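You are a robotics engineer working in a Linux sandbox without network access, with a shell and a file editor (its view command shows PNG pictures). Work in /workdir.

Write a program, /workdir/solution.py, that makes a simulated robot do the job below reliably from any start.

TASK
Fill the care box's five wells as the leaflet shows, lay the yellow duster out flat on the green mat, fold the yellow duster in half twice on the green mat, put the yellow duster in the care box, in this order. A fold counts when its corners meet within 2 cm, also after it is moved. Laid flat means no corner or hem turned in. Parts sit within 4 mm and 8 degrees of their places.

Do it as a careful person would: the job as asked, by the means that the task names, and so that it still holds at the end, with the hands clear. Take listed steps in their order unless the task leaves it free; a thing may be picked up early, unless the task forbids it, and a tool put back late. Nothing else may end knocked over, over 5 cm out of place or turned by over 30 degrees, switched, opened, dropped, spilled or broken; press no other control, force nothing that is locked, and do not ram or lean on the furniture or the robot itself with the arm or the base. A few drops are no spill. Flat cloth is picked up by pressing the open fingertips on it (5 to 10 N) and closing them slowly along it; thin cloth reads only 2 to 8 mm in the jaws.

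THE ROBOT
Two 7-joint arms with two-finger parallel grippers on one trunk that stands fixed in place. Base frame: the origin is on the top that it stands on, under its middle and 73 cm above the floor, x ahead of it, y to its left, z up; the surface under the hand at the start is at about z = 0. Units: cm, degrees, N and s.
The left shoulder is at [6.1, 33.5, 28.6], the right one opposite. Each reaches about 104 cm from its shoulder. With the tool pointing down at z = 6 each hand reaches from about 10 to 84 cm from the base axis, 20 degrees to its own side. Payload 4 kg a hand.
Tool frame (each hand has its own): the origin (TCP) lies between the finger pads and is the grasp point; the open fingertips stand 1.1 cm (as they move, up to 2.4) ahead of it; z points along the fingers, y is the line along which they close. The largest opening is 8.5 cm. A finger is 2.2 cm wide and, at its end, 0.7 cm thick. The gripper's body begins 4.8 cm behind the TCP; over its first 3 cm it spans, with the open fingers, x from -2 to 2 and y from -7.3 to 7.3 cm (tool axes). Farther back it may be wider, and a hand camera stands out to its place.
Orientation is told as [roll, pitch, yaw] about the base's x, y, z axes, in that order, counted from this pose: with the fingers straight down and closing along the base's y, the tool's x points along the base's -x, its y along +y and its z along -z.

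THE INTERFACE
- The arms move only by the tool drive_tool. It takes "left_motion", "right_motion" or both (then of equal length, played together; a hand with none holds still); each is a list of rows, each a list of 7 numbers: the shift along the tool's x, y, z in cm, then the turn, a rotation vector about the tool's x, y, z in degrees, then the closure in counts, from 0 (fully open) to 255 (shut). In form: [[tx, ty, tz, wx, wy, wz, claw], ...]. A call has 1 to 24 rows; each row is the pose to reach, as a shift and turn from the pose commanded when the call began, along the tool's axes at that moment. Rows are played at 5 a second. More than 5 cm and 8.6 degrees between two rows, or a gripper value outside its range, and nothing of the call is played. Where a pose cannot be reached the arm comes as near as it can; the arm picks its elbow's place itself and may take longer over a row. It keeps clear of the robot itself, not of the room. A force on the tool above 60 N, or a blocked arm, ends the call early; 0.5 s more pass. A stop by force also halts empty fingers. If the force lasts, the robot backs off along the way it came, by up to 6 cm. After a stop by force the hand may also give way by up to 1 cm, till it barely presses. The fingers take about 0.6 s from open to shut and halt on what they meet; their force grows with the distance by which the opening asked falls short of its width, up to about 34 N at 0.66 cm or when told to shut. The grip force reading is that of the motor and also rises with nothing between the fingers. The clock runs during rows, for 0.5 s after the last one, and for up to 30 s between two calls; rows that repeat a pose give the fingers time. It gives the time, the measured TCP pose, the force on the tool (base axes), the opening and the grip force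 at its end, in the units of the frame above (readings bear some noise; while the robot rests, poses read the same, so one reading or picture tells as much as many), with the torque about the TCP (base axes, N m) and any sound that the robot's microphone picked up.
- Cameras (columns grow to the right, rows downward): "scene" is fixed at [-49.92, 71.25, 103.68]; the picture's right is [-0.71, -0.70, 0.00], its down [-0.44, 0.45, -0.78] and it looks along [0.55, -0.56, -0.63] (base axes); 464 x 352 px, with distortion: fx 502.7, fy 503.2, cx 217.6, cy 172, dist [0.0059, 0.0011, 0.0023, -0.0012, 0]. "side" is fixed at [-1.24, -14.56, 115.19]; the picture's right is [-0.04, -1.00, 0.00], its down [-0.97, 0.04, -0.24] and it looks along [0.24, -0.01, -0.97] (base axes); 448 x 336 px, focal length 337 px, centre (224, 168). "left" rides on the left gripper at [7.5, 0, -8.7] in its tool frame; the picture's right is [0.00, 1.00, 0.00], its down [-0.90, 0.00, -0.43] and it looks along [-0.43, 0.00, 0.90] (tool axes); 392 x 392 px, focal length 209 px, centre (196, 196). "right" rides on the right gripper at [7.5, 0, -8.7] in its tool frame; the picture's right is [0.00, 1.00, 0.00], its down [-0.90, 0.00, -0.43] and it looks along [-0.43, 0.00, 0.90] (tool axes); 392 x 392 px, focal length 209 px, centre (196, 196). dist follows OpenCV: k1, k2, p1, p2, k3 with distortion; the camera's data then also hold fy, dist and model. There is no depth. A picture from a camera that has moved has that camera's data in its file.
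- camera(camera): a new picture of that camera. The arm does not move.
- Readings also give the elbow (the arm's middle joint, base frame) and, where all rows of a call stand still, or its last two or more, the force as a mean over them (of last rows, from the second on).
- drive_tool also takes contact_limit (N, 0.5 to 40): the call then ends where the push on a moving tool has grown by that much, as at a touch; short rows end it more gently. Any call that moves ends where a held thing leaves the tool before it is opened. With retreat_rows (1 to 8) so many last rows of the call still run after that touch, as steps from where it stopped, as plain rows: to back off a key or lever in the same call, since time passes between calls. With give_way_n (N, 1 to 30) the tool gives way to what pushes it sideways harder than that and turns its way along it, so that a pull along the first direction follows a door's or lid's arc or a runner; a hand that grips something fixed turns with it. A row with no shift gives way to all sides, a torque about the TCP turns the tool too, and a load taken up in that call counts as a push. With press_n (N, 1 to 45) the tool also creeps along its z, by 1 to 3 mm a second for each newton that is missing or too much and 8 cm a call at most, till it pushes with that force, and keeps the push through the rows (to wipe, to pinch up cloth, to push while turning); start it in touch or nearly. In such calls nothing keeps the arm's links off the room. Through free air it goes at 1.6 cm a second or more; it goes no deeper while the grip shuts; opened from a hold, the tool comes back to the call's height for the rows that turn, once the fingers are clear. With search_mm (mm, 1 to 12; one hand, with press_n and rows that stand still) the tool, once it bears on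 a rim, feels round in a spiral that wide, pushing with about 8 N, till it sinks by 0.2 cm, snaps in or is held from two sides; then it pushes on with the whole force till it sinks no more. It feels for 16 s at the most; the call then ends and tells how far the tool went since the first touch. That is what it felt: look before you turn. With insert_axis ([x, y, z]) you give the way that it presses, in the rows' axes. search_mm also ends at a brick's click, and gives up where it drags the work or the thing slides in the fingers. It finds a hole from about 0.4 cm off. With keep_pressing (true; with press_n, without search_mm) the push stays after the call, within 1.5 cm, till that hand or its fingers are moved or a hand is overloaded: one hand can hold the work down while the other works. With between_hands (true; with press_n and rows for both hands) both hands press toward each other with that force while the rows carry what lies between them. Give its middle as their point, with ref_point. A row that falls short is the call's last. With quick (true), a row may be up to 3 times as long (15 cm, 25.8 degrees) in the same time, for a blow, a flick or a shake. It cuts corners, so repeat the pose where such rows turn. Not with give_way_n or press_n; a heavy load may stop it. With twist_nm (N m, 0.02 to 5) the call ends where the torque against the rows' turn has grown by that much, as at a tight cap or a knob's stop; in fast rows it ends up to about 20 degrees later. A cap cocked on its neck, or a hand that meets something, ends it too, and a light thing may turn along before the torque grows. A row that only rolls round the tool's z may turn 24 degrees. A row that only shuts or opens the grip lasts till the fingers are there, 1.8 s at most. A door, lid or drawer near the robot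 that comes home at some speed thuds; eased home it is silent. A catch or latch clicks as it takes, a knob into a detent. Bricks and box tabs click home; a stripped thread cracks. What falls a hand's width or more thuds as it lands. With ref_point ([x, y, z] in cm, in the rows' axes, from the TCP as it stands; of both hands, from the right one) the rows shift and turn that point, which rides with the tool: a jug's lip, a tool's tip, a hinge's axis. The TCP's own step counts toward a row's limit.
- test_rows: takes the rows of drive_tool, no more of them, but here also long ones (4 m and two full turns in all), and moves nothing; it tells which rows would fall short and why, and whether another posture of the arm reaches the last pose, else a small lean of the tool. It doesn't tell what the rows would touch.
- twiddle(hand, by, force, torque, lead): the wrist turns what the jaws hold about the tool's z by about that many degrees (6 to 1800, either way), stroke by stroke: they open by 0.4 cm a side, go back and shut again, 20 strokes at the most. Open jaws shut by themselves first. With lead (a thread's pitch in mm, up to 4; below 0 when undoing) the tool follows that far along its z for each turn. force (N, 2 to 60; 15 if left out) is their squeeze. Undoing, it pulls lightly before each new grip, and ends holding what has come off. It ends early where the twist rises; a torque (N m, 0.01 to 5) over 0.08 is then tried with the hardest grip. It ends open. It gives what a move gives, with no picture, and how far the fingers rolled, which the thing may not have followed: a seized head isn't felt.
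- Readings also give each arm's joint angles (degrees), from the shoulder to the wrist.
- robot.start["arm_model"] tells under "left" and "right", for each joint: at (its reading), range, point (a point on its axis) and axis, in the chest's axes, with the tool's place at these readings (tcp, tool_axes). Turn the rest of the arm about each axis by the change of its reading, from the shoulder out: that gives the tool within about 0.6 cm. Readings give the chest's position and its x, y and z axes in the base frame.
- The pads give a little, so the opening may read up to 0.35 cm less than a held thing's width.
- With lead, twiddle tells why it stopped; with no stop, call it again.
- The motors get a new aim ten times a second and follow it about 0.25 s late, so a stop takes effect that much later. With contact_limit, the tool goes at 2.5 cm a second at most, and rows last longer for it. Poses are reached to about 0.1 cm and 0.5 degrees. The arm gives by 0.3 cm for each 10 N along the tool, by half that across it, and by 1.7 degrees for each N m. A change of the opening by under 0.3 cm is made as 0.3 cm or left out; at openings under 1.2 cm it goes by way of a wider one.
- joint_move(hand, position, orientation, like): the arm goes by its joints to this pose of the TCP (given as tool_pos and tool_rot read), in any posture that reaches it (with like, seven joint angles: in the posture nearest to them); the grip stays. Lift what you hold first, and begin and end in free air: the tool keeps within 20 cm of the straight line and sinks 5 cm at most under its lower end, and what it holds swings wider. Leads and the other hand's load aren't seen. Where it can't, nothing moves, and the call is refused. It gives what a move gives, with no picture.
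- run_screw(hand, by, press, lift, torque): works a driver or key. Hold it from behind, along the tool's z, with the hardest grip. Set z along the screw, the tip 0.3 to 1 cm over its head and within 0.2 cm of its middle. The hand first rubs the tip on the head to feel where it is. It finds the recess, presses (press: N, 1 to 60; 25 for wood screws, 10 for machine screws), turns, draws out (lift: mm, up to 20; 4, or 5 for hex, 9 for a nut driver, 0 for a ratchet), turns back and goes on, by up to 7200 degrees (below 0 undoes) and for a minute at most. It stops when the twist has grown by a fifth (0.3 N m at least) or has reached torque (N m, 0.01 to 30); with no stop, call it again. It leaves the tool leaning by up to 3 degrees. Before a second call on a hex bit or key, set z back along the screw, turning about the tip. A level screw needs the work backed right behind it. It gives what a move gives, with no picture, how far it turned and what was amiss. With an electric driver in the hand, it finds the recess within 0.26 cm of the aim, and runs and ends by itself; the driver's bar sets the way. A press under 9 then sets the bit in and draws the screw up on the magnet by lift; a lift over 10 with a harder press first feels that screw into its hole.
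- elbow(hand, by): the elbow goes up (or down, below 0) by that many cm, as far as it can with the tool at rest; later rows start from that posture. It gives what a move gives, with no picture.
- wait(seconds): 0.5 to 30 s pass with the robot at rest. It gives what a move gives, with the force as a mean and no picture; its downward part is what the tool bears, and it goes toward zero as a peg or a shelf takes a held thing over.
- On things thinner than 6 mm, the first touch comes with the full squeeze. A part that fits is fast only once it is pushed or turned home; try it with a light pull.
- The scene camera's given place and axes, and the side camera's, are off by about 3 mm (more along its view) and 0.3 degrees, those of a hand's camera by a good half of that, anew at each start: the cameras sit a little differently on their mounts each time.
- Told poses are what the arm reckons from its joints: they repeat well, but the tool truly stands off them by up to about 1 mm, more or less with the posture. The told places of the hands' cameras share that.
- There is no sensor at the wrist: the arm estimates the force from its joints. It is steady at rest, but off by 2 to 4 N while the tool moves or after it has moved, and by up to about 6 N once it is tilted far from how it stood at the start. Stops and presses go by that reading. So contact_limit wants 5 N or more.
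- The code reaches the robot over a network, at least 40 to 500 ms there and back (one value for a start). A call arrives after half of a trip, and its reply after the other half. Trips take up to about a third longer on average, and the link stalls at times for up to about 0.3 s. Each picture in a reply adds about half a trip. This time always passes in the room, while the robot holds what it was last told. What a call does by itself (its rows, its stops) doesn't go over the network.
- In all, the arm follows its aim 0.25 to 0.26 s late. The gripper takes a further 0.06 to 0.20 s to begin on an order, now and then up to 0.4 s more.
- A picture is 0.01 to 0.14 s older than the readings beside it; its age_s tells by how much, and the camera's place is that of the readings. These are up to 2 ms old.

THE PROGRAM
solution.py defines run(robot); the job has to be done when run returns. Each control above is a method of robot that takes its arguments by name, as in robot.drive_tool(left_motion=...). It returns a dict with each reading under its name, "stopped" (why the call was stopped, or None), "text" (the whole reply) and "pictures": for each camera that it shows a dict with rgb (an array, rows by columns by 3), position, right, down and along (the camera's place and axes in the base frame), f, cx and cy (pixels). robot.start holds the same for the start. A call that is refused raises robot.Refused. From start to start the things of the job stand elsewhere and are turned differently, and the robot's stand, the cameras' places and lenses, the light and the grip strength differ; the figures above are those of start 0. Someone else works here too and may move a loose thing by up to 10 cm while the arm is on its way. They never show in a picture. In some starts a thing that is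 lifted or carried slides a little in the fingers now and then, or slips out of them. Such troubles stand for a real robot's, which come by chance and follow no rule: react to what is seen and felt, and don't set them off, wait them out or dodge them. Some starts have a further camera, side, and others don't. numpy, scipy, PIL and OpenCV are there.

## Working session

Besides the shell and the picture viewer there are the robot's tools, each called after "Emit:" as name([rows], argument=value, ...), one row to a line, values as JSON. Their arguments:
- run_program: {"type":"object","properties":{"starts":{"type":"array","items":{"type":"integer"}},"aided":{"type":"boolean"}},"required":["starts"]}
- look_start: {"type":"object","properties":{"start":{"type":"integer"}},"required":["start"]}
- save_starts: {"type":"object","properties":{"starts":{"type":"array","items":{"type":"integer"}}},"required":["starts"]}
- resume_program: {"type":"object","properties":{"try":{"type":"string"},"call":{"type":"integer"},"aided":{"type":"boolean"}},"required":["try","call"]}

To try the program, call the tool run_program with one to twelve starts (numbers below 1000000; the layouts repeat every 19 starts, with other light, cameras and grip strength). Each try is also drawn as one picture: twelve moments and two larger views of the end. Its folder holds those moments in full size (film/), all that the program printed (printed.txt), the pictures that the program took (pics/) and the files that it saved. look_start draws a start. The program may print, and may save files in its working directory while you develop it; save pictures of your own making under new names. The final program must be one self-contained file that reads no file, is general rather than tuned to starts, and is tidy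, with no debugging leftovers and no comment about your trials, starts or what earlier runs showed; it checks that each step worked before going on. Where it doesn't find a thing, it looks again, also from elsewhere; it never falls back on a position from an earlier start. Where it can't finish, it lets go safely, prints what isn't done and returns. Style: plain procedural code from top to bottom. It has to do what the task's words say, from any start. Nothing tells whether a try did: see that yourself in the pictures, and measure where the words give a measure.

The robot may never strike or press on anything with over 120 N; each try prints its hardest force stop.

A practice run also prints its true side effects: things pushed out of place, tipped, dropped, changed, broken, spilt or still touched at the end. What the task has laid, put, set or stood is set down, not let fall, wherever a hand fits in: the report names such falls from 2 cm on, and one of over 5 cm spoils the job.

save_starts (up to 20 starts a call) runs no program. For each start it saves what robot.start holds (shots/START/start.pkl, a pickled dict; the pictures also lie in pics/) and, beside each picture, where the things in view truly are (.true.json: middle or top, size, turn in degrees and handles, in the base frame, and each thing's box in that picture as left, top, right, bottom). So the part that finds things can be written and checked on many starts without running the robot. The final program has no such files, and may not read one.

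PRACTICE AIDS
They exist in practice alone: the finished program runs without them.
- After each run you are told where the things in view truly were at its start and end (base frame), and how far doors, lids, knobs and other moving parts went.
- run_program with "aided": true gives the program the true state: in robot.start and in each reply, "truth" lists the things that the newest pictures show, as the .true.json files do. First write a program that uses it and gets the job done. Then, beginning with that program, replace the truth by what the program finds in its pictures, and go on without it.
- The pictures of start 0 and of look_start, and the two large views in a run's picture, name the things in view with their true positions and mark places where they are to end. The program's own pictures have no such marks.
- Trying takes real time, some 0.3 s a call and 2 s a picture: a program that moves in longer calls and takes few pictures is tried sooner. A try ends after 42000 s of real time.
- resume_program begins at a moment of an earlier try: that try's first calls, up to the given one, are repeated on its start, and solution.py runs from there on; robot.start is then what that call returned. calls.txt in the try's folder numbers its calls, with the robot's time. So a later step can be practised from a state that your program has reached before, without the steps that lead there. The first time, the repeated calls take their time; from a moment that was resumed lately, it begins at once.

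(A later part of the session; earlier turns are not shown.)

```bash
cd /workdir; cat s/cloth.py
```

```text
# ---------------------------------------------------------------- seeing the duster

SIDE = 31.2                                 # of the duster
NEAREST = 15.0                              # hanging cloth is clear of the robot's feet from here on
THIN, TWO_LAYERS = 0.1, 0.285               # the least that the jaws read on it
CELL, PACE = 0.2, 0.25                      # grain of a top view; step along an outline


def on_mat(x, y, z=0):
    return S['mat'][0] + turn(UP, S['mat'][1]) @ [x, y, z]


def on_cloth(place, layers=1):
    return at(place, floor_under(place[None])[0] + 0.25 * layers - 0.1)


def yellow(rgb):
    r, g, b = np.moveaxis(blur(rgb, 0.8), -1, 0)
    excess = (r + g) / 2 - b
    purity = excess / (r + 10)
    core = (purity > 0.45) & (g > 0.65 * r) & (g < 1.05 * r) & (excess > 40)
    if core.sum() < 50:
        return core
    return (r > 0.97 * g) & (g > 0.65 * r) & ((excess > 0.5 * np.median(excess[core])) | (purity > 0.42) & (excess > 25))


def trace(pic, centre, z=0.4):
    """The duster in a picture: its outline counterclockwise, how creased it looks along that, and whether all is in view."""
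    steps = np.arange(-44, 44, CELL)
    places = np.stack(np.meshgrid(centre[0] + steps, centre[1] + steps, [z], indexing='ij'), axis=-1)[:, :, 0]
    uv = project(pic, places)
    rgb, shown = sample(pic['rgb'].astype(np.float32), uv), sample(pic['open'], uv) > 0.9
    mask = cv2.morphologyEx((yellow(rgb) & shown).astype(np.uint8), cv2.MORPH_CLOSE, np.ones((3, 3)))
    loop = max(cv2.findContours(mask, cv2.RETR_EXTERNAL, cv2.CHAIN_APPROX_NONE)[0], key=cv2.contourArea, default=None)
    if loop is None or cv2.contourArea(loop) * CELL ** 2 < 60:
        return None
    inner = cv2.erode(cv2.drawContours(np.zeros_like(mask), [loop], 0, 1, -1), np.ones((5, 5))).astype(np.float32)

    def local_mean(image, cm):
        return blur(image * inner, cm / CELL) / (blur(inner, cm / CELL) + 1e-6)

    tone = np.log(rgb + 25)
    creases = local_mean(sum(np.abs(local_mean(t, 0.3) - local_mean(t, 1.2)) for t in (tone[..., 1], tone[..., 2])), 2)
    cells = tuple(loop[::-1, 0, ::-1].T)
    line = ndimage.gaussian_filter1d(np.column_stack([places[cells], creases[cells]]), 1.5, axis=0, mode='wrap')
    line = line if area(line) > 0 else line[::-1]
    run = np.cumsum(np.linalg.norm((line - np.roll(line, 1, 0))[:, :2], axis=1))
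    line = np.stack([np.interp(np.arange(0, run[-1], PACE), run, column, period=run[-1]) for column in line.T], axis=1)
    return dict(outline=line[:, :3] * [1, 1, 0], creases=line[:, 3], whole=cv2.erode(shown * np.uint8(1), np.ones((5, 5)))[cells].all())


def area(outline):
    return float(np.sum(outline[:, 0] * np.roll(outline[:, 1], -1) - outline[:, 1] * np.roll(outline[:, 0], -1)) / 2)


def bends(outline, near, far):
    """At each point of an outline: the inner angle between the stretches near to far cm either way, and its middle heading."""
    back, on = (np.roll(outline, s * int(far / PACE), 0) - np.roll(outline, s * int(near / PACE), 0) for s in (1, -1))
    angle = np.degrees(np.arctan2(np.cross(on, back)[:, 2], (on * back).sum(axis=1))) % 360
    return angle, np.degrees(np.arctan2(on[:, 1], on[:, 0])) + angle / 2


def tips(outline):
    angle = bends(outline, 0, 2)[0]
    return np.flatnonzero((angle == ndimage.minimum_filter1d(angle, 21, mode='wrap')) & (angle < 145))


def rectangle(outline):
    """The least rectangle round an outline: its middle, its yaw, its depth along that and its width."""
    yaw = (cv2.minAreaRect(outline[:, :2].astype(np.float32))[2] + 45) % 90 - 45
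    local = outline @ turn(UP, yaw)
    return turn(UP, yaw) @ (local.max(axis=0) + local.min(axis=0)) / 2, yaw, *np.ptp(local, axis=0)[:2]


def meeting(*runs):
    """Where the lines along two stretches of an outline cross."""
    normals = [np.linalg.svd((run - run.mean(axis=0))[:, :2])[2][1] for run in runs]
    x, y, w = np.cross(*([*normal, -normal @ run[:, :2].mean(axis=0)] for normal, run in zip(normals, runs)))
    return np.array([x, y, 0]) / (w + 1e-9)


def corners(outline):
    """Where the lines along an outline's four sides meet: far left, near left, near right, far right."""
    ends = np.linalg.norm(frame(*rectangle(outline), 0, 99)[:, None] - outline, axis=2).argmin(axis=1)
    runs = [outline[(a + np.arange(10, max((b - a) % len(outline) - 10, 12))) % len(outline)] for a, b in zip(np.roll(ends, 1), ends)]
    return np.array([meeting(runs[k], runs[k - 3]) for k in range(4)])


def measures(outline):
    """An outline's sides (far, left, near, right), and how far it stays from each of their corners."""
    points = corners(outline)
    return np.linalg.norm(points - np.roll(points, 1, 0), axis=1), np.linalg.norm(points[:, None] - outline, axis=2).min(axis=1)


def lies_on_mat(outline):
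    return np.abs((outline - S['mat'][0]) @ turn(UP, S['mat'][1]))[:, :2].max() < 21


def stand_by(hand):
    """Takes a hand off the mat."""
    if hand == 'left':
        park(hand)
    else:
        travel(hand, leaning(hand, at([24, S['mat'][0][1] - 36], 24), 0))


def look_at_duster(centre, height=52, hand='left', tag='look'):
    """The whole duster from above. Looks from other places till it is in view."""
    z, elsewhere = max(centre[2], 0.4), [on_mat(-4, 26), on_mat(0, 0), on_mat(2, -30), on_mat(10, 24), on_mat(-16, 40)]
    for attempt in range(8):
        stand_by(other(hand))
        pose = eye_pose(hand, at(centre, height), 0, 8)
        shape = pose and travel(hand, pose) and trace(picture(hand, tag), centre, z)
        if shape and (shape['whole'] or attempt > 2):
            du(tag); log('area %.0f' % area(shape['outline']), 'sides, cuts', *(m.round(1) for m in measures(shape['outline'])))  #D
            for either in HANDS:
                straighten(either)
            return shape
        log('LOOK AGAIN', centre, bool(pose), bool(shape))  #D
        centre = rectangle(shape['outline'])[0] if shape else elsewhere[attempt % len(elsewhere)]
        hand, height = 'left' if centre[1] > on_mat(0, -20)[1] else 'right', min(height + 10, 52)
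    raise Failed('the duster is nowhere to be seen')


# ---------------------------------------------------------------- holding cloth

def at_tips(tip, R):
    """The pose in which the lowest edge of the fingertips is at the height of tip."""
    return tip - TIP * R[:, 2] + 1.1 * abs(R[2, 0]) * UP, R


def leaning(hand, tip, yaw, away=ORIGIN):
    """A pose for the fingertips, the wrist leaning by the vector away (degrees) and along the arm as its reach needs."""
    base = Rot.from_rotvec(np.cross(UP, away), degrees=True).as_matrix() @ downward(yaw)
    side, best = np.cross(tip - SHOULDER[hand], UP), (-np.inf, None)
    for angle in sorted(range(-44, 70, 2), key=abs):
        pose = at_tips(tip, turn(side, angle) @ base)
        best = max(best, (slack(hand, *pose), pose), key=lambda b: b[0])
        if best[0] > 1:
            break
    return best[1]


def limbs(hand, p, R):
    """Balls (x, y, z, radius) that cover a hand, its camera and its arm."""
    local = np.array([[0, 1.6, 0, 1.6], [0, -1.6, 0, 1.6], [0, 3.5, -5.5, 2.8], [0, -3.5, -5.5, 2.8], [7.5, 0, -10.5, 3.4],
                      *([0, 0, -z, 4.4] for z in (10, 15, 20, 25, WRIST))])
    q = np.radians(posture(hand, p, R)[0])
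    wrist = p - WRIST * R[:, 2]
    elbow = SHOULDER[hand] + UPPER_ARM * (np.sin(q[1]) * way(heading(wrist - SHOULDER[hand])) + np.cos(q[1]) * UP)
    return np.vstack([np.column_stack([p + local[:, :3] @ R.T, local[:, 3]]), np.linspace([*wrist, 4.6], [*elbow, 5], 6)[1:],
                      np.linspace([*elbow, 5], [*SHOULDER[hand], 5.5], 7)[1:]])


def hold_poses(hand, grip, keys, slant=0):
    """A hand's poses for keys (middle, spin, widening) of a pair of hands; grip is its (offset from their middle, yaw).

    The right wrist leans to the right by slant degrees at least.
    """
    offset, yaw = grip
    span, poses = 2 * np.linalg.norm(offset), []
    for middle, spin, more in keys:
        out = turn(UP, spin) @ offset * 2 / max(span, 1)
        tip = middle + out * (span + more) / 2
        across = max(slant, np.clip(1.8 * (tip[1] - 12), 0, 36) * np.clip((tip[2] - 1.2) / 7, 0, 1) * out[0] ** 2) * (hand == 'right')
        poses.append(leaning(hand, tip, yaw + spin, out * np.clip(1.5 * (25 - span - more), 0, 19) + across * way(-90)))
    return poses


def pinch_choices(hand, spot, middle, keys, points):
    """The ways, as (cost, pose, yaw, balls), for a hand to pinch at a spot and to follow keys.

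    A spot is a place, a closing line, how strictly that is meant, and any shifts that the hand is to make there.
    """
    place, closing, strictness, *shifts = spot
    choices = []
    for yaw in closing + 90 + np.arange(0, 360, 15):
        cost = strictness * abs(wrap(2 * (yaw - closing - 90))) / 2
        later = hold_poses(hand, (at(place - middle, 0), yaw), keys) if cost < 100 else None
        if later is None or any(slack(hand, *pose) < 0 or clearance(*pose, 4, points) < 0.5 for pose in later):
            continue
        rolls = [posture(hand, *pose)[0][6] for pose in later]
        for tilt in (0, 8, -8, 16, -16, 24, -24, 32, -32, 40):
            p, R = at_tips(place, downward(yaw, tilt))
            roll = np.array([posture(hand, p, R)[0][6]] + rolls)
            if (np.abs(np.diff(roll)).max(initial=0) < 170
                    and all(min(slack(hand, p + shift + z * UP, R) for z in (0, 7)) >= 0 and clearance(p + shift, R, 5, points) > 0.5
                            for shift in [ORIGIN] + shifts)):
                strain = abs(tilt) + 0.04 * np.abs(roll).max() + 0.5 * max(0, np.abs(roll).max() - 130)
                choices.append((cost + strain, (p, R), yaw, [limbs(hand, *pose) for pose in [(p, R)] + later]))
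    return sorted(choices, key=lambda choice: choice[0])[:70]


def pinch_plans(spots, lift, lay, margin=5):
    """Ways for one hand or both to pinch at spots and to follow the keys of lift and lay clear of each other.

    The cheapest comes first; each of the others has a wrist turned differently.
    """
    middle, points = np.mean([spot[0] for spot in spots.values()], axis=0), obstacles()
    choices = [pinch_choices(hand, spot, middle, [lift[-1], lay[-1]], points) for hand, spot in spots.items()]
    if not all(choices):
        return
    costs = sum(np.meshgrid(*([choice[0] for choice in c] for c in choices), indexing='ij'))
    yaws = np.array(np.meshgrid(*([choice[2] for choice in c] for c in choices), indexing='ij'))
    if len(choices) == 2:
        a, b = (np.array([choice[3] for choice in c]) for c in choices)
        room = np.array([(np.linalg.norm(balls[:, :, None, :3] - b[:, :, None, :, :3], axis=-1)
                          - balls[:, :, None, 3] - b[:, :, None, :, 3]).min(axis=(1, 2, 3)) for balls in a])
        costs = costs + np.where(room < 1.5, np.inf, 8 * np.maximum(0, margin - room))
    for _ in range(4):
        if costs.min() < np.inf:
            best = {hand: c[k] for hand, c, k in zip(spots, choices, np.unravel_index(np.argmin(costs), costs.shape))}
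            yield dict(cost=costs.min(), lift=lift, lay=lay, poses={hand: choice[1] for hand, choice in best.items()},
                       grips={hand: (at(spots[hand][0] - middle, 0), choice[2]) for hand, choice in best.items()})
            costs[np.all([np.abs(wrap(y - choice[2])) < 40 for y, choice in zip(yaws, best.values())], axis=0)] = np.inf


def reach_down(plan, gap):
    """Sets the fingertips just above the cloth, if the arms can follow the whole plan. Returns whether it did."""
    poses = plan['poses']
    log('GRIPS', *(p + TIP * R[:, 2] for p, R in poses.values()), 'cost %.0f spin %.0f' % (plan['cost'], plan['lift'][-1][1]), *[(round(wrap(g[1])), round(np.degrees(np.arcsin(poses[h][1][2, 0])))) for h, g in plan['grips'].items()])  #D
    ways, points = {}, obstacles()
    for hand, (p, R) in poses.items():
        beside = p + 9 * UP + unit(SHOULDER[hand] * [0, 1, 0]) * 10 * (len(poses) - 1)
        roomy = all(clearance(place, R, 8.5, points) > 1 for place in np.linspace(at(beside, 16), p + 6 * UP, 5))
        path = next(ways_to(hand, (beside if roomy and slack(hand, beside, R) > 0 else p + 9 * UP, R)), None)
        if path is None:
            return False
        ways[hand] = path[:-1] + [(p + 6 * UP, R, claw(gap))]
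    return (reachable({hand: path + [poses[hand]] + hold_poses(hand, plan['grips'][hand], plan['lift'])
                       + hold_poses(hand, plan['grips'][hand], plan['lay'], plan.get('slant', 0)) for hand, path in ways.items()})
            and move(ways, hold=2) and move({hand: [(p + 0.3 * UP, R)] for hand, (p, R) in poses.items()}, step=2.5))


def first_reached(plans, gap):
    return next((plan for plan in plans if reach_down(plan, gap)), None)


def shorter(gap):
    """By how much the fingers reach less far when they are wide open."""
    return 0.215 * max(0, gap - 4.6)


def pinch(hands, gap, force, pinning=None):
    """Presses the open fingertips on the cloth, shuts them along it and lifts a little.

    With pinning, a direction for each hand, the finger on that side stays where it is and the other sweeps up to it.
    """
    for wait in (3, 0, 0):
        gaps = [gap] * wait + list(np.linspace(gap, 0, max(7, int(gap) + 2))[1:]) + [0]
        if play({hand: [(S['aim'][hand][0] + (gap - g) / 2 * (pinning[hand] if pinning else 0) + (shorter(gap) - shorter(g)) * UP,
                         S['aim'][hand][1], claw(g) if g else SHUT) for g in gaps] for hand in hands}, press_n=force):
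            break
        gap = max(reading(hand, 'finger_gap') for hand in hands)
    pinched = [reading(hand, 'finger_gap') for hand in hands]  #D
    play({hand: [(measured(hand)[0] + z * UP, S['aim'][hand][1], SHUT) for z in (0.2, 0.2, 0.7, 1.4, 2.2, 2.2)] for hand in hands})
    log('pinched', pinched, [reading(hand, 'finger_gap') for hand in hands], 'gap %.1f F %.0f' % (gap, force))  #D


def holds_cloth(hands):
    return all(reading(hand, 'finger_gap') > THIN for hand in hands)


def release(hands, gap=4.5):
    play({hand: [(p - min(s, 3) * R[:, 2] + max(s - 3, 0) * UP, R, claw(gap)) for s in (0, 0, 0, 1, 3, 6, 10)]
          for hand, (p, R) in S['aim'].items() if hand in hands})


def take_cloth(poses, centre, gap, force, least=1.5 * THIN):
    """Pinches the cloth in each hand; one that finds too little tries again nearer to centre. Returns whether all hold some."""
    pinch(list(poses), gap, force)
    for hand, (p, R) in poses.items():
        for attempt in (1, 2):
            if reading(hand, 'finger_gap') < least:
                stay([hand], [SHUT] + [claw(gap + 0.3 * attempt)] * 3, [-1.2, -1.2, -1.2, 0.5])
                move({hand: [(p + 0.4 * attempt * way(heading(centre - p - TIP * R[:, 2])) + 0.3 * UP, R)]}, step=1)
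                pinch([hand], gap + 0.3 * attempt, force + 2)
    if holds_cloth(poses):
        return True
    release(list(poses))
    return False


def swing(grips, keys, step=4.5, slant=0, **options):
< truncated lines 285-343 >
...] >= 0.07 * k), 0)
    run = edge[first + 4:first + 20]
    along = unit(run[-4:].mean(axis=0) - run[:4].mean(axis=0))
    inward = sense * np.cross(UP, along)
    start = run.mean(axis=0) + along * (along @ (edge[first] - run.mean(axis=0)))
    aside = 2.3 if first > 2 or angle > 100 else np.clip(1.7 + depth / np.tan(np.radians(angle)), 1.7, 3)
    return on_cloth(start + aside * along + depth * inward), heading(inward), strictness


def thin_ends(shape):
    """Points of the outline that stand out and look like one layer; the best first."""
    outline = shape['outline']
    merit = np.linalg.norm(outline - outline.mean(axis=0), axis=1) - 200 * shape['creases']
    merit -= [max([0] + [9 - dist(point, place) for place in S['held']]) for point in outline]
    peaks = np.flatnonzero(merit == ndimage.maximum_filter1d(merit, 41, mode='wrap'))
    near = [min(tips(outline), key=lambda k: dist(outline[k], outline[peak]), default=peak) for peak in peaks]
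    return [k if dist(outline[k], outline[peak]) < 3 else peak
            for _, k, peak in sorted(zip(-merit[peaks], near, peaks))]


def leave_hem(hands, toward):
    """Opens the jaws on a hem that they have laid. If they are square to it they first tip it outward."""
    square = holds_cloth(hands) and all(abs(S['aim'][hand][1][:, 1] @ way(toward)) > 0.9 for hand in hands)
    tipping = turn(way(toward - 90), 25 * square)
    move({hand: [at_tips(at(p + TIP * R[:, 2], 1.05), tipping @ R)] for hand, (p, R) in S['aim'].items() if hand in hands}, step=0.7)
    out = tipping @ way(toward) * square
    play({hand: [(p + gap / 2 * out + z * UP, R, claw(gap)) for gap, z in zip([1.5, 3] + [4.5] * 6, (0, 0, 0, 0, 1, 3, 6, 10))]
          for hand, (p, R) in S['aim'].items() if hand in hands})


def drag_out(shape):
    """Hangs the duster from one point and trails it across the mat, so that a corner comes last. Returns whether it did."""
    outline = shape['outline']
    places = [on_mat(2, y, z) for y, z in ((33, 45), (25, 41), (14, 32), (-10, 3), (-13, 2.3))]
    for index in thin_ends(shape)[:4]:
        spots = [hem_spot(outline, index, sense, 2.3, 0.5) for sense in (1, -1)]
        plans = [dict(plan, cost=plan['cost'] + extra) for spot in spots for spin, extra in ((wrap(90 - spot[1]), 0), (0, 25))
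                 for plan in lay_plans({'left': spot}, places, spin)]
        plan = first_reached(sorted(plans, key=lambda plan: plan['cost'])[:5], 3.6)
        if plan:
            S.update(held=[outline[index]], trail=90, repeats=0)
            if not take_cloth(plan['poses'], outline.mean(axis=0), 3.6, 7):
                return False
            swing(plan['grips'], plan['lift'], hold=1)
            lay(plan['grips'], plan['lay'])
            leave_hem(['left'], -90)
            S['held'] = [places[-1]]
            return True
    return False


def hem_pairs(shape):
    """Stretches (cost, from, to) of the outline that may be a hem, with a corner at one end at least; the likeliest first."""
    outline, count, ends = shape['outline'], len(shape['outline']), tips(shape['outline'])
    doubt = 100 * shape['creases'] + 10
    doubt[ends] += np.minimum(0.3 * np.abs(bends(outline, 0, 2)[0][ends] - 100), 9) - 10
    depth = outline @ way(S['trail'])
    doubt[ends] -= 4 * (depth[ends] > depth.max() - 3)
    pairs = set()
    for a in ends:
        for sense in (1, -1):
            options = []
            for steps in range(int(14 / PACE), min(int(40 / PACE), count // 2)):
                run = (a + sense * np.arange(steps + 1)) % count
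                b, chord = run[-1], outline[run[-1]] - outline[a]
                span = np.linalg.norm(chord)
                if 15 < span < 33.5 and (b in ends or steps % 6 == 0):
                    bulge = sense * np.cross(outline[run] - outline[a], chord / span)[:, 2]
                    held = sum(any(dist(outline[k], place) < 7 for place in S['held']) for k in (a, b))
                    parallel = abs(chord @ way(S['trail'])) < 0.5 * span
                    cost = (doubt[a] + doubt[b] + 0.5 * min(doubt[a], doubt[b]) + 3 * bulge.max() - 3 * bulge.min()
                            + max(0, 30.5 - span) + (0, 0, 12)[held] + 5 * S['repeats'] * parallel * (span < 29.5)
                            + 15 * sum(dist(outline[k], place) < 5 for k in (a, b) for place in S['missed']))
                    options.append((round(cost, 1), *(a, b)[::sense]))
            pairs.update(sorted(options)[:1])
    return sorted(pairs)


def hem_plans(outline, a, b, depth):
    """The ways for both hands to take a stretch of the outline and to lay the duster out behind it, the stretch leading."""
    out = heading(outline[b] - outline[a]) - 90
    spots = [hem_spot(outline, k, sense, depth, 0.8 if area(outline) > 0.55 * SIDE ** 2 else 0.5) for k, sense in ((a, 1), (b, -1))]
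    span = dist(spots[0][0], spots[1][0])
    length = float(np.hypot(27.7, max(0, 27 - span)))
    for toward, (right, left) in ((0, spots), (180, spots[::-1])):
        spin = wrap(toward - out)
        x = max(on_mat(13.5, 0)[0], NEAREST + length + 9) if toward == 0 else max(on_mat(-13.5, 0)[0], NEAREST + 6)
        places = lay_way(at([x, on_mat(0, max(span, 24) / 2 - 14)[1]], 0), toward, length, length + 9)
        for plan in lay_plans({'left': left, 'right': right}, places, spin) if abs(spin) < 125 else ():
            yield dict(plan, cost=plan['cost'] + 0.1 * abs(spin), span=span, toward=toward, ends=outline[[a, b]])


def draw_taut(plan):
    """Moves the left hand away from the right one till the cloth pulls on that. Returns by how much."""
    top, spin, _ = plan['lift'][-1]
    most, rest = 33 - plan['span'], reading('right', 'wrist_force')[1]
    p, R = measured('left')
    for _ in range(3):
        done = swing({'left': plan['grips']['left']}, [(top + most / 2 * way(90), spin, most)], step=0.5, contact_limit=5)
        pull = reading('right', 'wrist_force')[1] - rest
        log('pull %.1f' % pull, [reading(h, 'finger_gap') for h in HANDS])  #D
        if done or pull > 1.3 or not holds_cloth(HANDS):
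            break
    after = measured('left')
    more = (after[0] + TIP * after[1][:, 2] - p - TIP * R[:, 2])[1]
    log('taut %.1f -> %.1f' % (plan['span'], plan['span'] + more))  #D
    return more - 0.8


def rub(shifts, legs, widening=0):
    """Slides the fingertips along a shift for each hand, the jaws widening on the way, and lifts them.

    Each leg tells to what share of the shift it goes, how hard the fingertips press, and in how many rows.
    """
    done = 0
    for share, force, count in legs:
        shares = [done] * 2 * bool(force) + [*np.linspace(done, share, count), share, share]
        play({hand: [(S['aim'][hand][0] + (f - done) * shift - 0.15 * max(0, f * widening - 2.7) * UP, S['aim'][hand][1],
                      claw(1.3 + f * widening)) for f in shares] for hand, shift in shifts.items()},
             **({'press_n': force} if force else {}))
        done = share
        zs('leg')  #D
    play({hand: [(measured(hand)[0] + z * UP, S['aim'][hand][1], S['claw'][hand]) for z in (1, 4, 8, 12, 12)] for hand in shifts})
    zs('wiped')  #D


def wipe(strokes, legs, widening=0):
    """Sets both hands down and rubs along their strokes (place, shift). Returns whether the arms could."""
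    spots = {hand: (on_cloth(strokes[hand][0]), heading(strokes[hand][1]), 3 if widening else 0.3, strokes[hand][1]) for hand in HANDS}
    keys = [(at(spots['left'][0] + spots['right'][0], 16) / 2, 0, 0)]
    if not first_reached(pinch_plans(spots, keys, keys), 1.3):
        return False
    rub({hand: shift for hand, (_, shift) in strokes.items()}, legs, widening)
    return True


def corner_stroke(outline, index, inset, length):
    points = corners(outline)
    out = unit(points[index] - points.mean(axis=0))
    return points[index] - inset * out, length * out


def tip_below(hand, out):
    """Where the hems meet at the corner below a hand, and how far the duster's tip stands back from there."""
    p, R = measured(hand)
    point = below = at(p + TIP * R[:, 2], 0)
    shape = trace(picture(hand, 'tip'), below)
    if shape is None:
        return point, 0
    outline = shape['outline']
    point = outline[np.argmax(outline @ out - 3 * np.maximum(np.linalg.norm(outline - below, axis=1), 7))]
    for _ in range(3):
        beside = outline[np.abs(np.linalg.norm(outline - point, axis=1) - 4.3) < 2.1]
        hems = [beside[sense * np.cross(out, beside - point)[:, 2] > 0] for sense in (1, -1)]
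        if min(map(len, hems)) < 10 or dist(point, below) > 7:
            return point, 0
        point = meeting(*hems)
    log('TIP', hand, point, 'cut %.2f' % np.linalg.norm(outline - point, axis=1).min())  #D
    return point, np.linalg.norm(outline - point, axis=1).min()


def crimp(outs):
    """Bends down the tips that curl up below the hands, because folding would turn them in. Returns the hands that did."""
    ways = {}
    for hand, out in outs.items():
        point, cut = tip_below(hand, out)
        if 0.52 < cut < 1.6:
            place = on_cloth(point - np.clip(2.55 + cut, 3.15, 3.65) * out)
            ways[hand] = [(*at_tips(place + z * UP, S['aim'][hand][1]), claw(1.3)) for z in (4, 0.3)]
    if ways and move(ways, step=2, hold=1):
        rub({hand: 0.9 * outs[hand] for hand in ways}, [(1, 0, 5), (-0.05, 5, 6)], 1.8)
        [tip_below(hand, outs[hand]) for hand in ways]  #D
    return list(ways)


def smooth_corners(outline, crimped):
    """Strokes the corners flat, two at a time: the inner finger stays, the outer one slides out over the corner."""
    insets = np.maximum(5.5, 2 * measures(outline)[1] + 1.5)
    for pair in ({'left': 0, 'right': 3}, {'left': 1, 'right': 2}):
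        strokes = {hand: corner_stroke(outline, k, insets[k], 2.75) for hand, k in pair.items()}
        if wipe(strokes, [(1, 4, 10)], 5.5):
            crimped.update(pair[hand] for hand in crimp({hand: unit(strokes[hand][1]) for hand in HANDS if pair[hand] not in crimped}))


def unroll(outline, index, beyond):
    """Draws a corner that is tucked under out over the mat's edge and back, so that the edge catches its tip and turns it out."""
    cut, hand = measures(outline)[1][index], HANDS[index // 2]
    tip, out = corner_stroke(outline, index, 2 * cut, 1)
    across = way(S['mat'][1] + (90, 90, -90, 0)[index])
    length = max(21 + beyond - (tip - S['mat'][0]) @ across, 0.5)
    for inset in (3, 6, 9):
        if wipe({hand: (tip - (1.5 + beyond) * out, length * across),
                 other(hand): (corner_stroke(outline, index - 2, inset, 0)[0], length * (across @ out) * out)},
                [(1, 4, 8), (min(0, 1 - (4 + 2 * cut) / length), 4, 14)]):
            break


def slide_onto_mat(outline):
    """Draws the flat duster toward the middle of the mat by its two leading corners."""
    shift = 0.8 * (S['mat'][0] - corners(outline).mean(axis=0))
    for inset in (2.5, 5, 8):
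        if wipe({hand: (corner_stroke(outline, k, inset, 0)[0], shift) for hand, k in zip(HANDS, (0, 3) if shift[0] > 0 else (1, 2))}, [(1, 5, 10)]):
            break


def lay_out(shape, gap, force, inset):
    """Lifts the duster by its likeliest hem, draws that taut and lays the rest out behind it. Returns whether it did."""
    outline, plans = shape['outline'], []
    for cost, a, b in hem_pairs(shape)[:5]:
        if sum(rank < cost for rank, plan in plans) < 6:
            plans += [(cost + 0.08 * plan['cost'], plan) for plan in hem_plans(outline, a, b, gap / 2 + inset)]
    plan = first_reached((plan for _, plan in sorted(plans, key=lambda p: p[0])[:12]), gap)
    if plan is None:
        return False
    log('LAY span %.1f to %d' % (plan['span'], plan['toward']), 'var', gap, force, inset)  #D
    if not take_cloth(plan['poses'], outline.mean(axis=0), gap, force):
        S['missed'] += list(plan['ends'])
        return False
    swing(plan['grips'], plan['lift'], hold=2)
    more = draw_taut(plan) if plan['span'] < 26.8 and holds_cloth(HANDS) else np.clip(27.9 - plan['span'], 0.2, 0.6)
    du('hang')  #D
    lay(plan['grips'], [(at(place, max(place[2], 2.3)) + more / 2 * way(90), spin, more) for place, spin, _ in plan['lay']])
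    du('laid')  #D
    leave_hem(HANDS, plan['toward'])
    S.update(held=[measured(hand)[0] for hand in HANDS], trail=plan['toward'] + 180, missed=[],
             repeats=(S['repeats'] if abs(plan['lift'][-1][1]) < 40 else 0) + 1)
    return True


def flatten(shape, allowance):
    """Smooths a duster that is nearly flat, and mends what little is left. Returns how it lies then and whether that will do."""
    crimped, tried = set(), []
    while True:
        outline = shape['outline']
        sides, cuts = measures(outline)
        worst = int(cuts.argmax())
        even = bool(tried) and sides.min() > 30.1 - allowance and area(outline) > 945 - 25 * allowance
        square = cuts[worst] < 1.05 + allowance / 3
        if even and square and lies_on_mat(outline):
            return shape, True
        if sides.min() < 28.5 or area(outline) < 905 or cuts[worst] > 4:
            return shape, False
        if even and square and tried.count('slide') < 2:
            log('SLIDE')  #D
            slide_onto_mat(outline)
            tried.append('slide')
        elif tried and not square and tried.count(worst) < 2:
            log('UNROLL', worst)  #D
            unroll(outline, worst, 1 + 0.7 * tried.count(worst))
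            tried.append(worst)
        elif tried.count('smooth') < 2:
            smooth_corners(outline, crimped)
            tried.append('smooth')
        else:
            return shape, False
        shape = look_at_duster(on_mat(0, 0), tag='smooth')


def spread(shape):
    """Lays the duster out flat on the mat. Returns its outline.

    Where a lay brings no gain the jaws had several layers, so the next one takes another bite.
    """
    S.update(missed=[], repeats=0)
    bites = ((4.2, 7, 0.3), (2.8, 5, 0), (3, 4, 1.2))
    lays = stalls = smoothings = 0
    for _ in range(24):
        if area(shape['outline']) > 905 and measures(shape['outline'])[0].min() > 28.5:
            shape, flat = flatten(shape, min(0.15 * smoothings, 0.8))
            if flat:
                return shape['outline']
            smoothings += 1
        if time.time() - T0 > LIMIT: raise Failed('time')  #D
        share = area(shape['outline']) / SIDE ** 2
        hang = share < 0.45 and lays % 4 == 0 or len(S['missed']) > 4
        done = drag_out(shape) if hang else lay_out(shape, *(bites[stalls % 3] if share < 0.7 else (4.2, 7, -0.1)))
        if not done:
            S['missed'] += [ORIGIN]
        elif hang:
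            S['missed'] = []
        lays = lays + done if share < 0.45 else 1
        shape = look_at_duster(on_mat(2, 5 * hang) if done else rectangle(shape['outline'])[0], tag='op')
        stalls = 0 if hang or area(shape['outline']) / SIDE ** 2 > share + 0.15 else stalls + 1
    raise Failed('the duster does not come to lie flat')
```

```bash
cd /workdir; sed -n 283,346p s/cloth.py; python3 dev/t48.py 047+051+056+061+066 | cut -c1-330
```

```text
def swing(grips, keys, step=4.5, slant=0, **options):
    """Takes the hands through keys (middle, spin, widening), also if one loses the cloth. Returns whether they got through."""
    fine = [keys[0]]
    for a, b in zip(keys, keys[1:]):
        count = int(np.ceil(max(np.linalg.norm(b[0] - a[0]) / 9, abs(b[1] - a[1]) / 20, abs(b[2] - a[2]) / 6, 0.1)))
        fine += [[u + (v - u) * (k + 1) / count for u, v in zip(a, b)] for k in range(count)]
    ways = {hand: hold_poses(hand, grip, fine, slant) for hand, grip in grips.items()}
    for _ in range(3):
        if move(ways, step=step, **options):
            return True
        if 'left the tool' not in S['last']['text'] or 'contact_limit' in options:
            break
        nearest = np.argmin(sum(np.linalg.norm([p - S['aim'][hand][0] for p, R in ways[hand]], axis=1) for hand in ways))
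        ways = {hand: path[nearest:] for hand, path in ways.items()}
    return False


def lift_keys(start, top, spin, more=0):
    """Keys from the table up to top, turning by spin on the way."""
    return [(at(start, 8), 0, 0), (at(0.7 * start + 0.3 * top, 0.75 * top[2] + 1), 0.3 * spin, 0),
            (at(0.3 * start + 0.7 * top, top[2] + 1), 0.7 * spin, more), (top, spin, more)]


def lay_way(end, toward, length, run):
    """Places through which the top of a hanging cloth goes, so that its lower hem trails and it comes to lie straight."""
    return [at(end - s * way(toward), z) for s, z in ((run, length + 2.5), (run - 1, length + 0.9), (run - 9, length - 1.5), (3.5, 2.6), (0, 1.1))]


def lay_plans(spots, places, spin, more=0, margin=5):
    start = np.mean([spot[0] for spot in spots.values()], axis=0)
    return pinch_plans(spots, lift_keys(start, places[0], spin, more), [(place, spin, more) for place in places[1:]], margin)


def lay(grips, keys, slant=0):
    """Draws the hanging cloth down onto the table."""
    if not swing(grips, keys, 3.2, slant):
        swing(grips, keys[-1:], 3.2)


# ---------------------------------------------------------------- spreading the duster

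def tip_spot(outline, index):
    """A place for a pinch just inside a point of the outline, and the heading inward there."""
    angle, inward = (values[index] for values in bends(outline, 0.75, 4))
    depth = np.clip(1.7 / np.sin(np.radians(min(angle, 180)) / 2), 1.9, 3)
    return on_cloth(outline[index] + depth * way(inward)), inward


def hem_spot(outline, index, sense, depth, strictness):
    """A spot for a pinch across the edge that leaves a point of the outline counterclockwise (sense 1) or clockwise.

    It lies beyond where that edge gets straight, because a corner that is turned in stays so once it has been squeezed.
    """
    angle = bends(outline, 0.75, 4)[0][index]
    if angle < 65:
        place, inward = tip_spot(outline, index)
        return place, inward, 0.3
    edge = outline[(index + sense * np.arange(48)) % len(outline)]
    depths = [sense * np.cross(unit(edge[k + 25] - edge[k]), edge[:k + 26] - edge[k])[:, 2] for k in range(22)]
    first = next((k for k, d in enumerate(depths) if np.abs(d[k:]).max() < 0.4 and d[0] >= 0.07 * k), 0)
    run = edge[first + 4:first + 20]
    along = unit(run[-4:].mean(axis=0) - run[:4].mean(axis=0))
    inward = sense * np.cross(UP, along)
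047  90  1.6 y [-0.3  0.5  0.4 -0.7] x [ 0.0 -0.4  0.7 -0.4] z [ 0.9  0.8  0.4  0.4] f1 [ 0.4  0.4] [ 0.5  0.5] z [ 0.4  0.3] 254 sides, cuts [15.9 15.8 16.7 15.5] [0.7 0.5 0.5 0.3] [0.43] 0.48
051  93  1.7 y [-0.2  0.7  0.3 -0.7] x [-0.2  0.2 -0.1  0.1] z [ 1.8  0.4  0.4  0.3] f1 [ 0.0  0.3] [ 0.3  0.2] z [ 1.4  0.4] 263 sides, cuts [16.1 16.2 16.9 15.7] [0.3 0.8 0.5 0.3] [0.48, 0.45] 0.51
051  93 13.3 y [-4.7  3.1  0.8  0.7] x [-4.9  5.8 -0.5 -0.4] z [ 0.3  0.8  0.3  1.7] f1 [ 0.2 -0.2] [ 0.5 -0.1] z [ 0.4  0.3] 290 sides, cuts [18.3 17.5 16.9 18.1] [3.6 1.6 1.6 0.8] [0.64, 0.29] 0.26
051  94  7.0 y [-2.6  0.0  3.6 -1.1] x [-1.5 -0.4  1.8  0.2] z [ 0.3  0.3  0.3  0.3] f1 [ 0.2  0.3] [ 0.7  0.4] z [ 0.4  0.3] 266 sides, cuts [16.1 16.3 20.2 15.6] [1.  4.1 0.8 0.9] [1.09, 0.4, 0.4] 0.35
051  95  5.1 y [-0.2  1.5  1.1 -2.5] x [ 0.5  1.1  0.5 -2.0] z [ 0.7  1.1  0.3  0.6] f1 [ 0.3  0.5] [ 0.5  0.2] z [ 0.6  0.3] 278 sides, cuts [16.1 18.4 18.1 15.7] [0.7 2.8 1.1 0.6] [0.4, 0.4] 0.97
051  95  4.2 y [-2.2 -1.1  1.9  1.3] x [-0.2 -0.4  0.4  0.1] z [ 2.2  1.4  1.7  1.3] f1 [-0.4  0.6] [ 0.6  0.0] z [ 2.0  0.5] 249 sides, cuts [13.5 15.9 19.  16. ] [0.5 1.6 0.8 0.6] [0.4, 0.4] 0.29
051  96  3.8 y [-0.9  0.8  1.3 -1.1] x [-0.5 -0.0  1.8 -1.1] z [ 0.4  0.3  0.4  0.3] f1 [ 0.7  0.6] [ 0.4  0.1] z [ 0.5  0.3] 260 sides, cuts [15.7 16.6 17.4 15.2] [0.5 1.6 0.7 0.1] [0.45, 0.45] 0.56
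051  97  3.8 y [-1.2  0.3  0.7  0.4] x [-1.7 -1.1  1.2  1.6] z [ 1.4  0.3  0.7  0.3] f1 [ 0.1  0.4] [ 0.4  0.3] z [ 1.9  0.3] 254 sides, cuts [16.3 15.2 16.3 16.3] [0.2 0.8 0.9 0.3] [0.55, 0.55] 0.37
051  97  4.0 y [-1.1  1.7  1.1 -1.6] x [ 0.2  0.7  0.7 -1.5] z [ 2.6  0.4  0.6  0.8] f1 [-0.1  2.1] [-0.3  1.1] z [ 2.1  0.6] 272 sides, cuts [15.8 18.1 17.9 15.1] [0.5 2.3 0.4 0.7] [0.39, 0.39] 0.44
051  98  2.1 y [ 0.1  0.6  0.5 -1.3] x [-0.0  0.3  0.2 -0.4] z [ 1.3  1.4  0.8  1.0] f1 [ 0.4 -0.2] [ 0.4  0.3] z [ 0.6  0.3] 263 sides, cuts [16.3 16.4 16.9 15.4] [0.5 0.7 0.3 0.2] [0.4, 0.4] 0.36
051  99  4.1 y [ 0.1  1.4 -0.2 -1.3] x [-1.7 -1.0  2.4  0.4] z [ 1.5  0.3  1.8  1.0] f1 [ 0.2  0.3] [ 0.0 -0.1] z [ 0.6  1.0] 250 sides, cuts [15.7 14.5 17.3 15.8] [0.2 0.3 0.9 0.2] [0.36, 0.32] 0.28
051 100  5.0 y [-1.7 -0.8  2.6 -0.0] x [-0.9 -0.3  1.4 -0.2] z [ 2.0  0.9  0.7  0.3] f1 [ 0.4  1.1] [ 0.5  0.3] z [ 2.0  1.0] 260 sides, cuts [15.  16.1 18.6 15.9] [0.1 2.4 0.6 0.3] [0.51, 0.48] 0.32
051 101  2.8 y [-0.3  1.6 -0.2 -1.1] x [-0.7  0.4  0.8 -0.6] z [ 1.4  0.7  0.9  0.7] f1 [ 0.6  0.1] [ 4.7  4.6] z [ 0.6  0.3] 248 sides, cuts [16.2 15.3 16.2 15.6] [0.3 1.1 0.5 0.6] [0.48, 0.44] 0.32
051 102  6.2 y [-2.5 -1.0  2.7  0.7] x [-1.8 -1.7  1.5  2.1] z [ 0.4  0.3  0.3  0.4] f1 [ 0.2  1.0] [ 0.2 -0.2] z [ 0.6  0.4] 255 sides, cuts [15.4 14.5 18.8 17. ] [0.3 3.1 0.8 0.4] [0.43, 0.43] 0.35
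051 102  4.0 y [-2.0 -1.3  1.9  1.3] x [-0.3 -0.0 -0.0  0.4] z [ 0.9  0.6  0.3  0.3] f1 [ 0.2 -0.1] [ 0.4 -0.1] z [ 0.4  0.4] 280 sides, cuts [16.4 16.5 18.5 16.2] [0.7 1.3 0.5 0. ] [0.65, 0.49] 0.49
051 103  1.3 y [-0.1  0.2  0.4 -0.6] x [-0.1 -0.6  0.3  0.4] z [ 0.6  0.3  0.4  0.3] f1 [ 0.4  0.4] [ 0.4  0.1] z [ 0.4  0.4] 254 sides, cuts [16.1 15.3 16.5 16. ] [0.3 0.5 0.4 0.4] [0.43, 0.43] 0.36
051 104  2.3 y [-0.8  1.1  0.8 -1.0] x [-0.9  0.1  0.5  0.5] z [ 1.3  1.0  0.3  0.3] f1 [ 0.7  0.4] [ 0.6  0.4] z [ 0.7  0.6] 263 sides, cuts [15.8 15.8 17.8 15.7] [0.1 1.3 0.5 0.3] [0.4, 0.4] 0.32
051 104  2.0 y [-0.4  0.5  0.6 -0.8] x [-0.6  0.3  0.8 -0.5] z [ 1.4  0.5  0.3  0.3] f1 [ 1.1  0.1] [ 0.4  0.3] z [ 1.2  0.7] 258 sides, cuts [16.  15.9 16.8 16. ] [0.6 1.  0.7 0.3] [0.4, 0.4] 0.36
056 107  6.4 y [-0.4  2.2  1.4 -3.2] x [-2.8 -1.9  3.4  1.4] z [ 0.3  0.3  0.3  0.3] f1 [ 0.6  0.5] [ 0.5 -0.3] z [ 0.8  0.7] 276 sides, cuts [14.6 16.6 18.1 19.7] [1.  1.1 1.4 3. ] [0.33, 0.35, 0.4, 0.4] 0.28
056 108  2.3 y [-0.8 -0.3  1.1  0.0] x [ 0.6  0.6 -0.2 -0.9] z [ 1.4  1.3  0.3  0.3] f1 [ 0.1  0.2] [ 0.5 -0.3] z [ 0.9  0.4] 255 sides, cuts [16.1 16.8 16.3 15.2] [1.9 0.3 0.4 0.1] [0.36, 0.61, 0.57] 0.32
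056 109  1.6 y [ 0.0  0.5  0.4 -0.9] x [-0.2  0.0  0.5 -0.4] z [ 0.9  0.7  0.5  0.3] f1 [ 0.6 -0.1] [ 0.6  0.1] z [ 0.5  0.4] 258 sides, cuts [16.3 16.2 16.3 15.5] [0.2 0.5 0.2 0.2] [0.61, 0.61] 0.35
056 110  1.0 y [-0.3  0.5  0.4 -0.4] x [-0.2 -0.4  0.5  0.1] z [ 0.7  0.3  0.4  0.3] f1 [ 0.2  0.2] [ 0.6 -0.1] z [ 0.4  0.8] 254 sides, cuts [16.  15.9 16.4 15.4] [0.8 0.3 0.4 0.1] [0.41, 0.41] 0.37
056 113  1.3 y [-0.0  0.3  0.5 -0.7] x [-0.6 -0.3  0.6  0.3] z [ 0.3  0.4  0.3  0.3] f1 [ 0.5 -0.1] [ 0.2  0.0] z [ 0.3  0.7] 263 sides, cuts [16.6 16.8 16.  15.7] [1.1 0.5 0.3 0. ] [0.47, 0.44] 0.47
056 115 24.8 y [ 12.0  12.1 -12.7 -11.4] x [-0.6 -0.5  0.9  0.3] z [ 1.1  1.0  0.3  0.3] f1 [ 0.3 -0.1] [ 0.4 -0.1] z [ 1.0  0.3] 390 sides, cuts [25.2 15.6 24.8 15.7] [0.4 0.  0.7 0.3] [1.15, 1.08, 1.08] 0.43
056 116  3.7 y [ 0.5 -0.1  1.0 -1.4] x [-1.5  0.6 -0.3  1.1] z [ 2.1  0.7  0.3  0.3] f1 [ 1.9 -1.9] [ 0.5 -0.7] z [ 0.3  1.3] 261 sides, cuts [16.1 16.6 16.4 15.5] [0.8 0.2 0.2 0.1] [0.47, 0.47] 0.47
061 116  1.6 y [ 0.1  0.8 -0.2 -0.6] x [-0.1  0.5 -0.7  0.4] z [ 1.1  0.3  0.4  0.3] f1 [ 0.4 -0.6] [ 0.7 -0.1] z [ 0.5  1.0] 261 sides, cuts [15.8 17.  17.2 15.2] [0.6 1.4 0.7 0. ] [0.47, 0.47] 0.33
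066 107  1.8 y [-0.1  0.6  0.5 -1.0] x [-0.1 -0.1  0.5 -0.4] z [ 1.0  0.5  0.4  0.5] f1 [ 0.8  0.3] [ 0.2  0.4] z [ 0.7  0.5] 253 sides, cuts [16.1 16.4 16.3 15. ] [0.7 0.7 0.3 0.1] [0.4, 0.4] 0.53
066 108  3.9 y [-1.6 -1.3  2.1  0.8] x [-0.2 -0.1  0.1  0.3] z [ 1.5  1.6  0.4  0.5] f1 [ 0.3  0.2] [ 0.7 -0.2] z [ 1.1  0.4] 264 sides, cuts [16.8 15.1 17.9 15.8] [0.7 1.2 0.3 0.3] [0.44, 0.44] 0.32
066 114  7.1 y [-0.7  2.9 -0.2 -2.1] x [-0.6  3.8 -2.5 -0.5] z [ 0.7  1.5  0.3  0.4] f1 [ 0.7  0.1] [ 0.3  0.1] z [ 1.2  0.5] 273 sides, cuts [15.9 19.  17.4 15.5] [2.2 2.3 0.8 0.2] [0.49, 0.49] 0.32
066 115  1.5 y [-0.2  0.4  0.4 -0.6] x [-0.2 -0.5  0.5  0.1] z [ 1.5  0.8  0.4  0.4] f1 [ 0.2  0.2] [ 0.4  0.0] z [ 1.0  0.8] 258 sides, cuts [16.  16.2 16.4 15.6] [0.8 0.2 0.4 0.1] [0.52, 0.52] 0.49
066 119  6.4 y [-0.3  1.2  0.4 -1.2] x [-1.3 -0.8  4.0 -2.0] z [ 0.6  0.5  2.2  0.5] f1 [ 0.8  0.9] [ 0.6  0.4] z [ 0.3  0.5] 251 sides, cuts [16.7 15.3 16.2 16.3] [1.7 1.1 1.2 0.4] [1.19, 1.33, 0.43, 0.43] 0.47
066 120  6.4 y [ 0.0 -0.7  2.6 -1.9] x [-3.6  1.0 -0.1  2.5] z [ 0.8  0.5  0.3  0.5] f1 [ 1.0 -0.2] [ 0.8 -0.4] z [ 2.4  0.3] 243 sides, cuts [16.  16.9 16.2 13.8] [1.1 2.  0.3 0.3] [0.84, 0.4, 0.4] 0.32
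066 121  3.8 y [-1.3 -0.3  1.1  0.6] x [-1.2 -1.7  1.8  1.2] z [ 0.8  0.4  0.9  0.5] f1 [ 0.2  0.5] [ 0.6  0.2] z [ 1.2  0.3] 240 sides, cuts [16.2 14.6 15.8 15.8] [0.7 0.1 0.9 0.3] [0.79, 0.79, 0.43, 0.43] 0.32
14 mean
 [[-0.24  0.01  0.35 -0.12]
 [-0.25  0.56  0.43 -0.74]
 [ 0.46  0.01 -0.22 -0.25]] 
sd
 [[ 0.36  0.37  0.42  0.42]
 [ 0.28  0.40  0.32  0.30]
 [ 0.28  0.22  0.16  0.14]]
raw [ 1.00  1.30  1.30  1.50  1.60  1.60  1.60  1.70  1.80  2.00  2.10  2.30  2.30  2.80]
xoff [ 0.90  1.10  1.20  1.40  1.60  1.60  1.70  1.70  1.80  1.90  2.20  2.20  2.40  2.90] flat z [ 0.90  1.10  1.10  1.20  1.40  1.60  1.60  1.70  1.70  1.90  2.10  2.10  2.20  2.90]
xoff+f1 [ 1.10  1.20  1.30  1.30  1.40  1.50  1.60  1.70  1.70  1.70  2.00  2.30  2.60  2.70] flat z [ 1.10  1.20  1.20  1.30  1.40  1.40  1.40  1.60  1.70  1.70  2.00  2.20  2.40  2.70]
+yoff [ 1.10  1.20  1.20  1.30  1.40  1.50  1.60  1.60  1.70  1.80  1.90  2.30  2.40  2.80] flat z [ 1.00  1.00  1.10  1.20  1.20  1.30  1.40  1.60  1.60  1.70  1.80  2.10  2.40  2.60]
```

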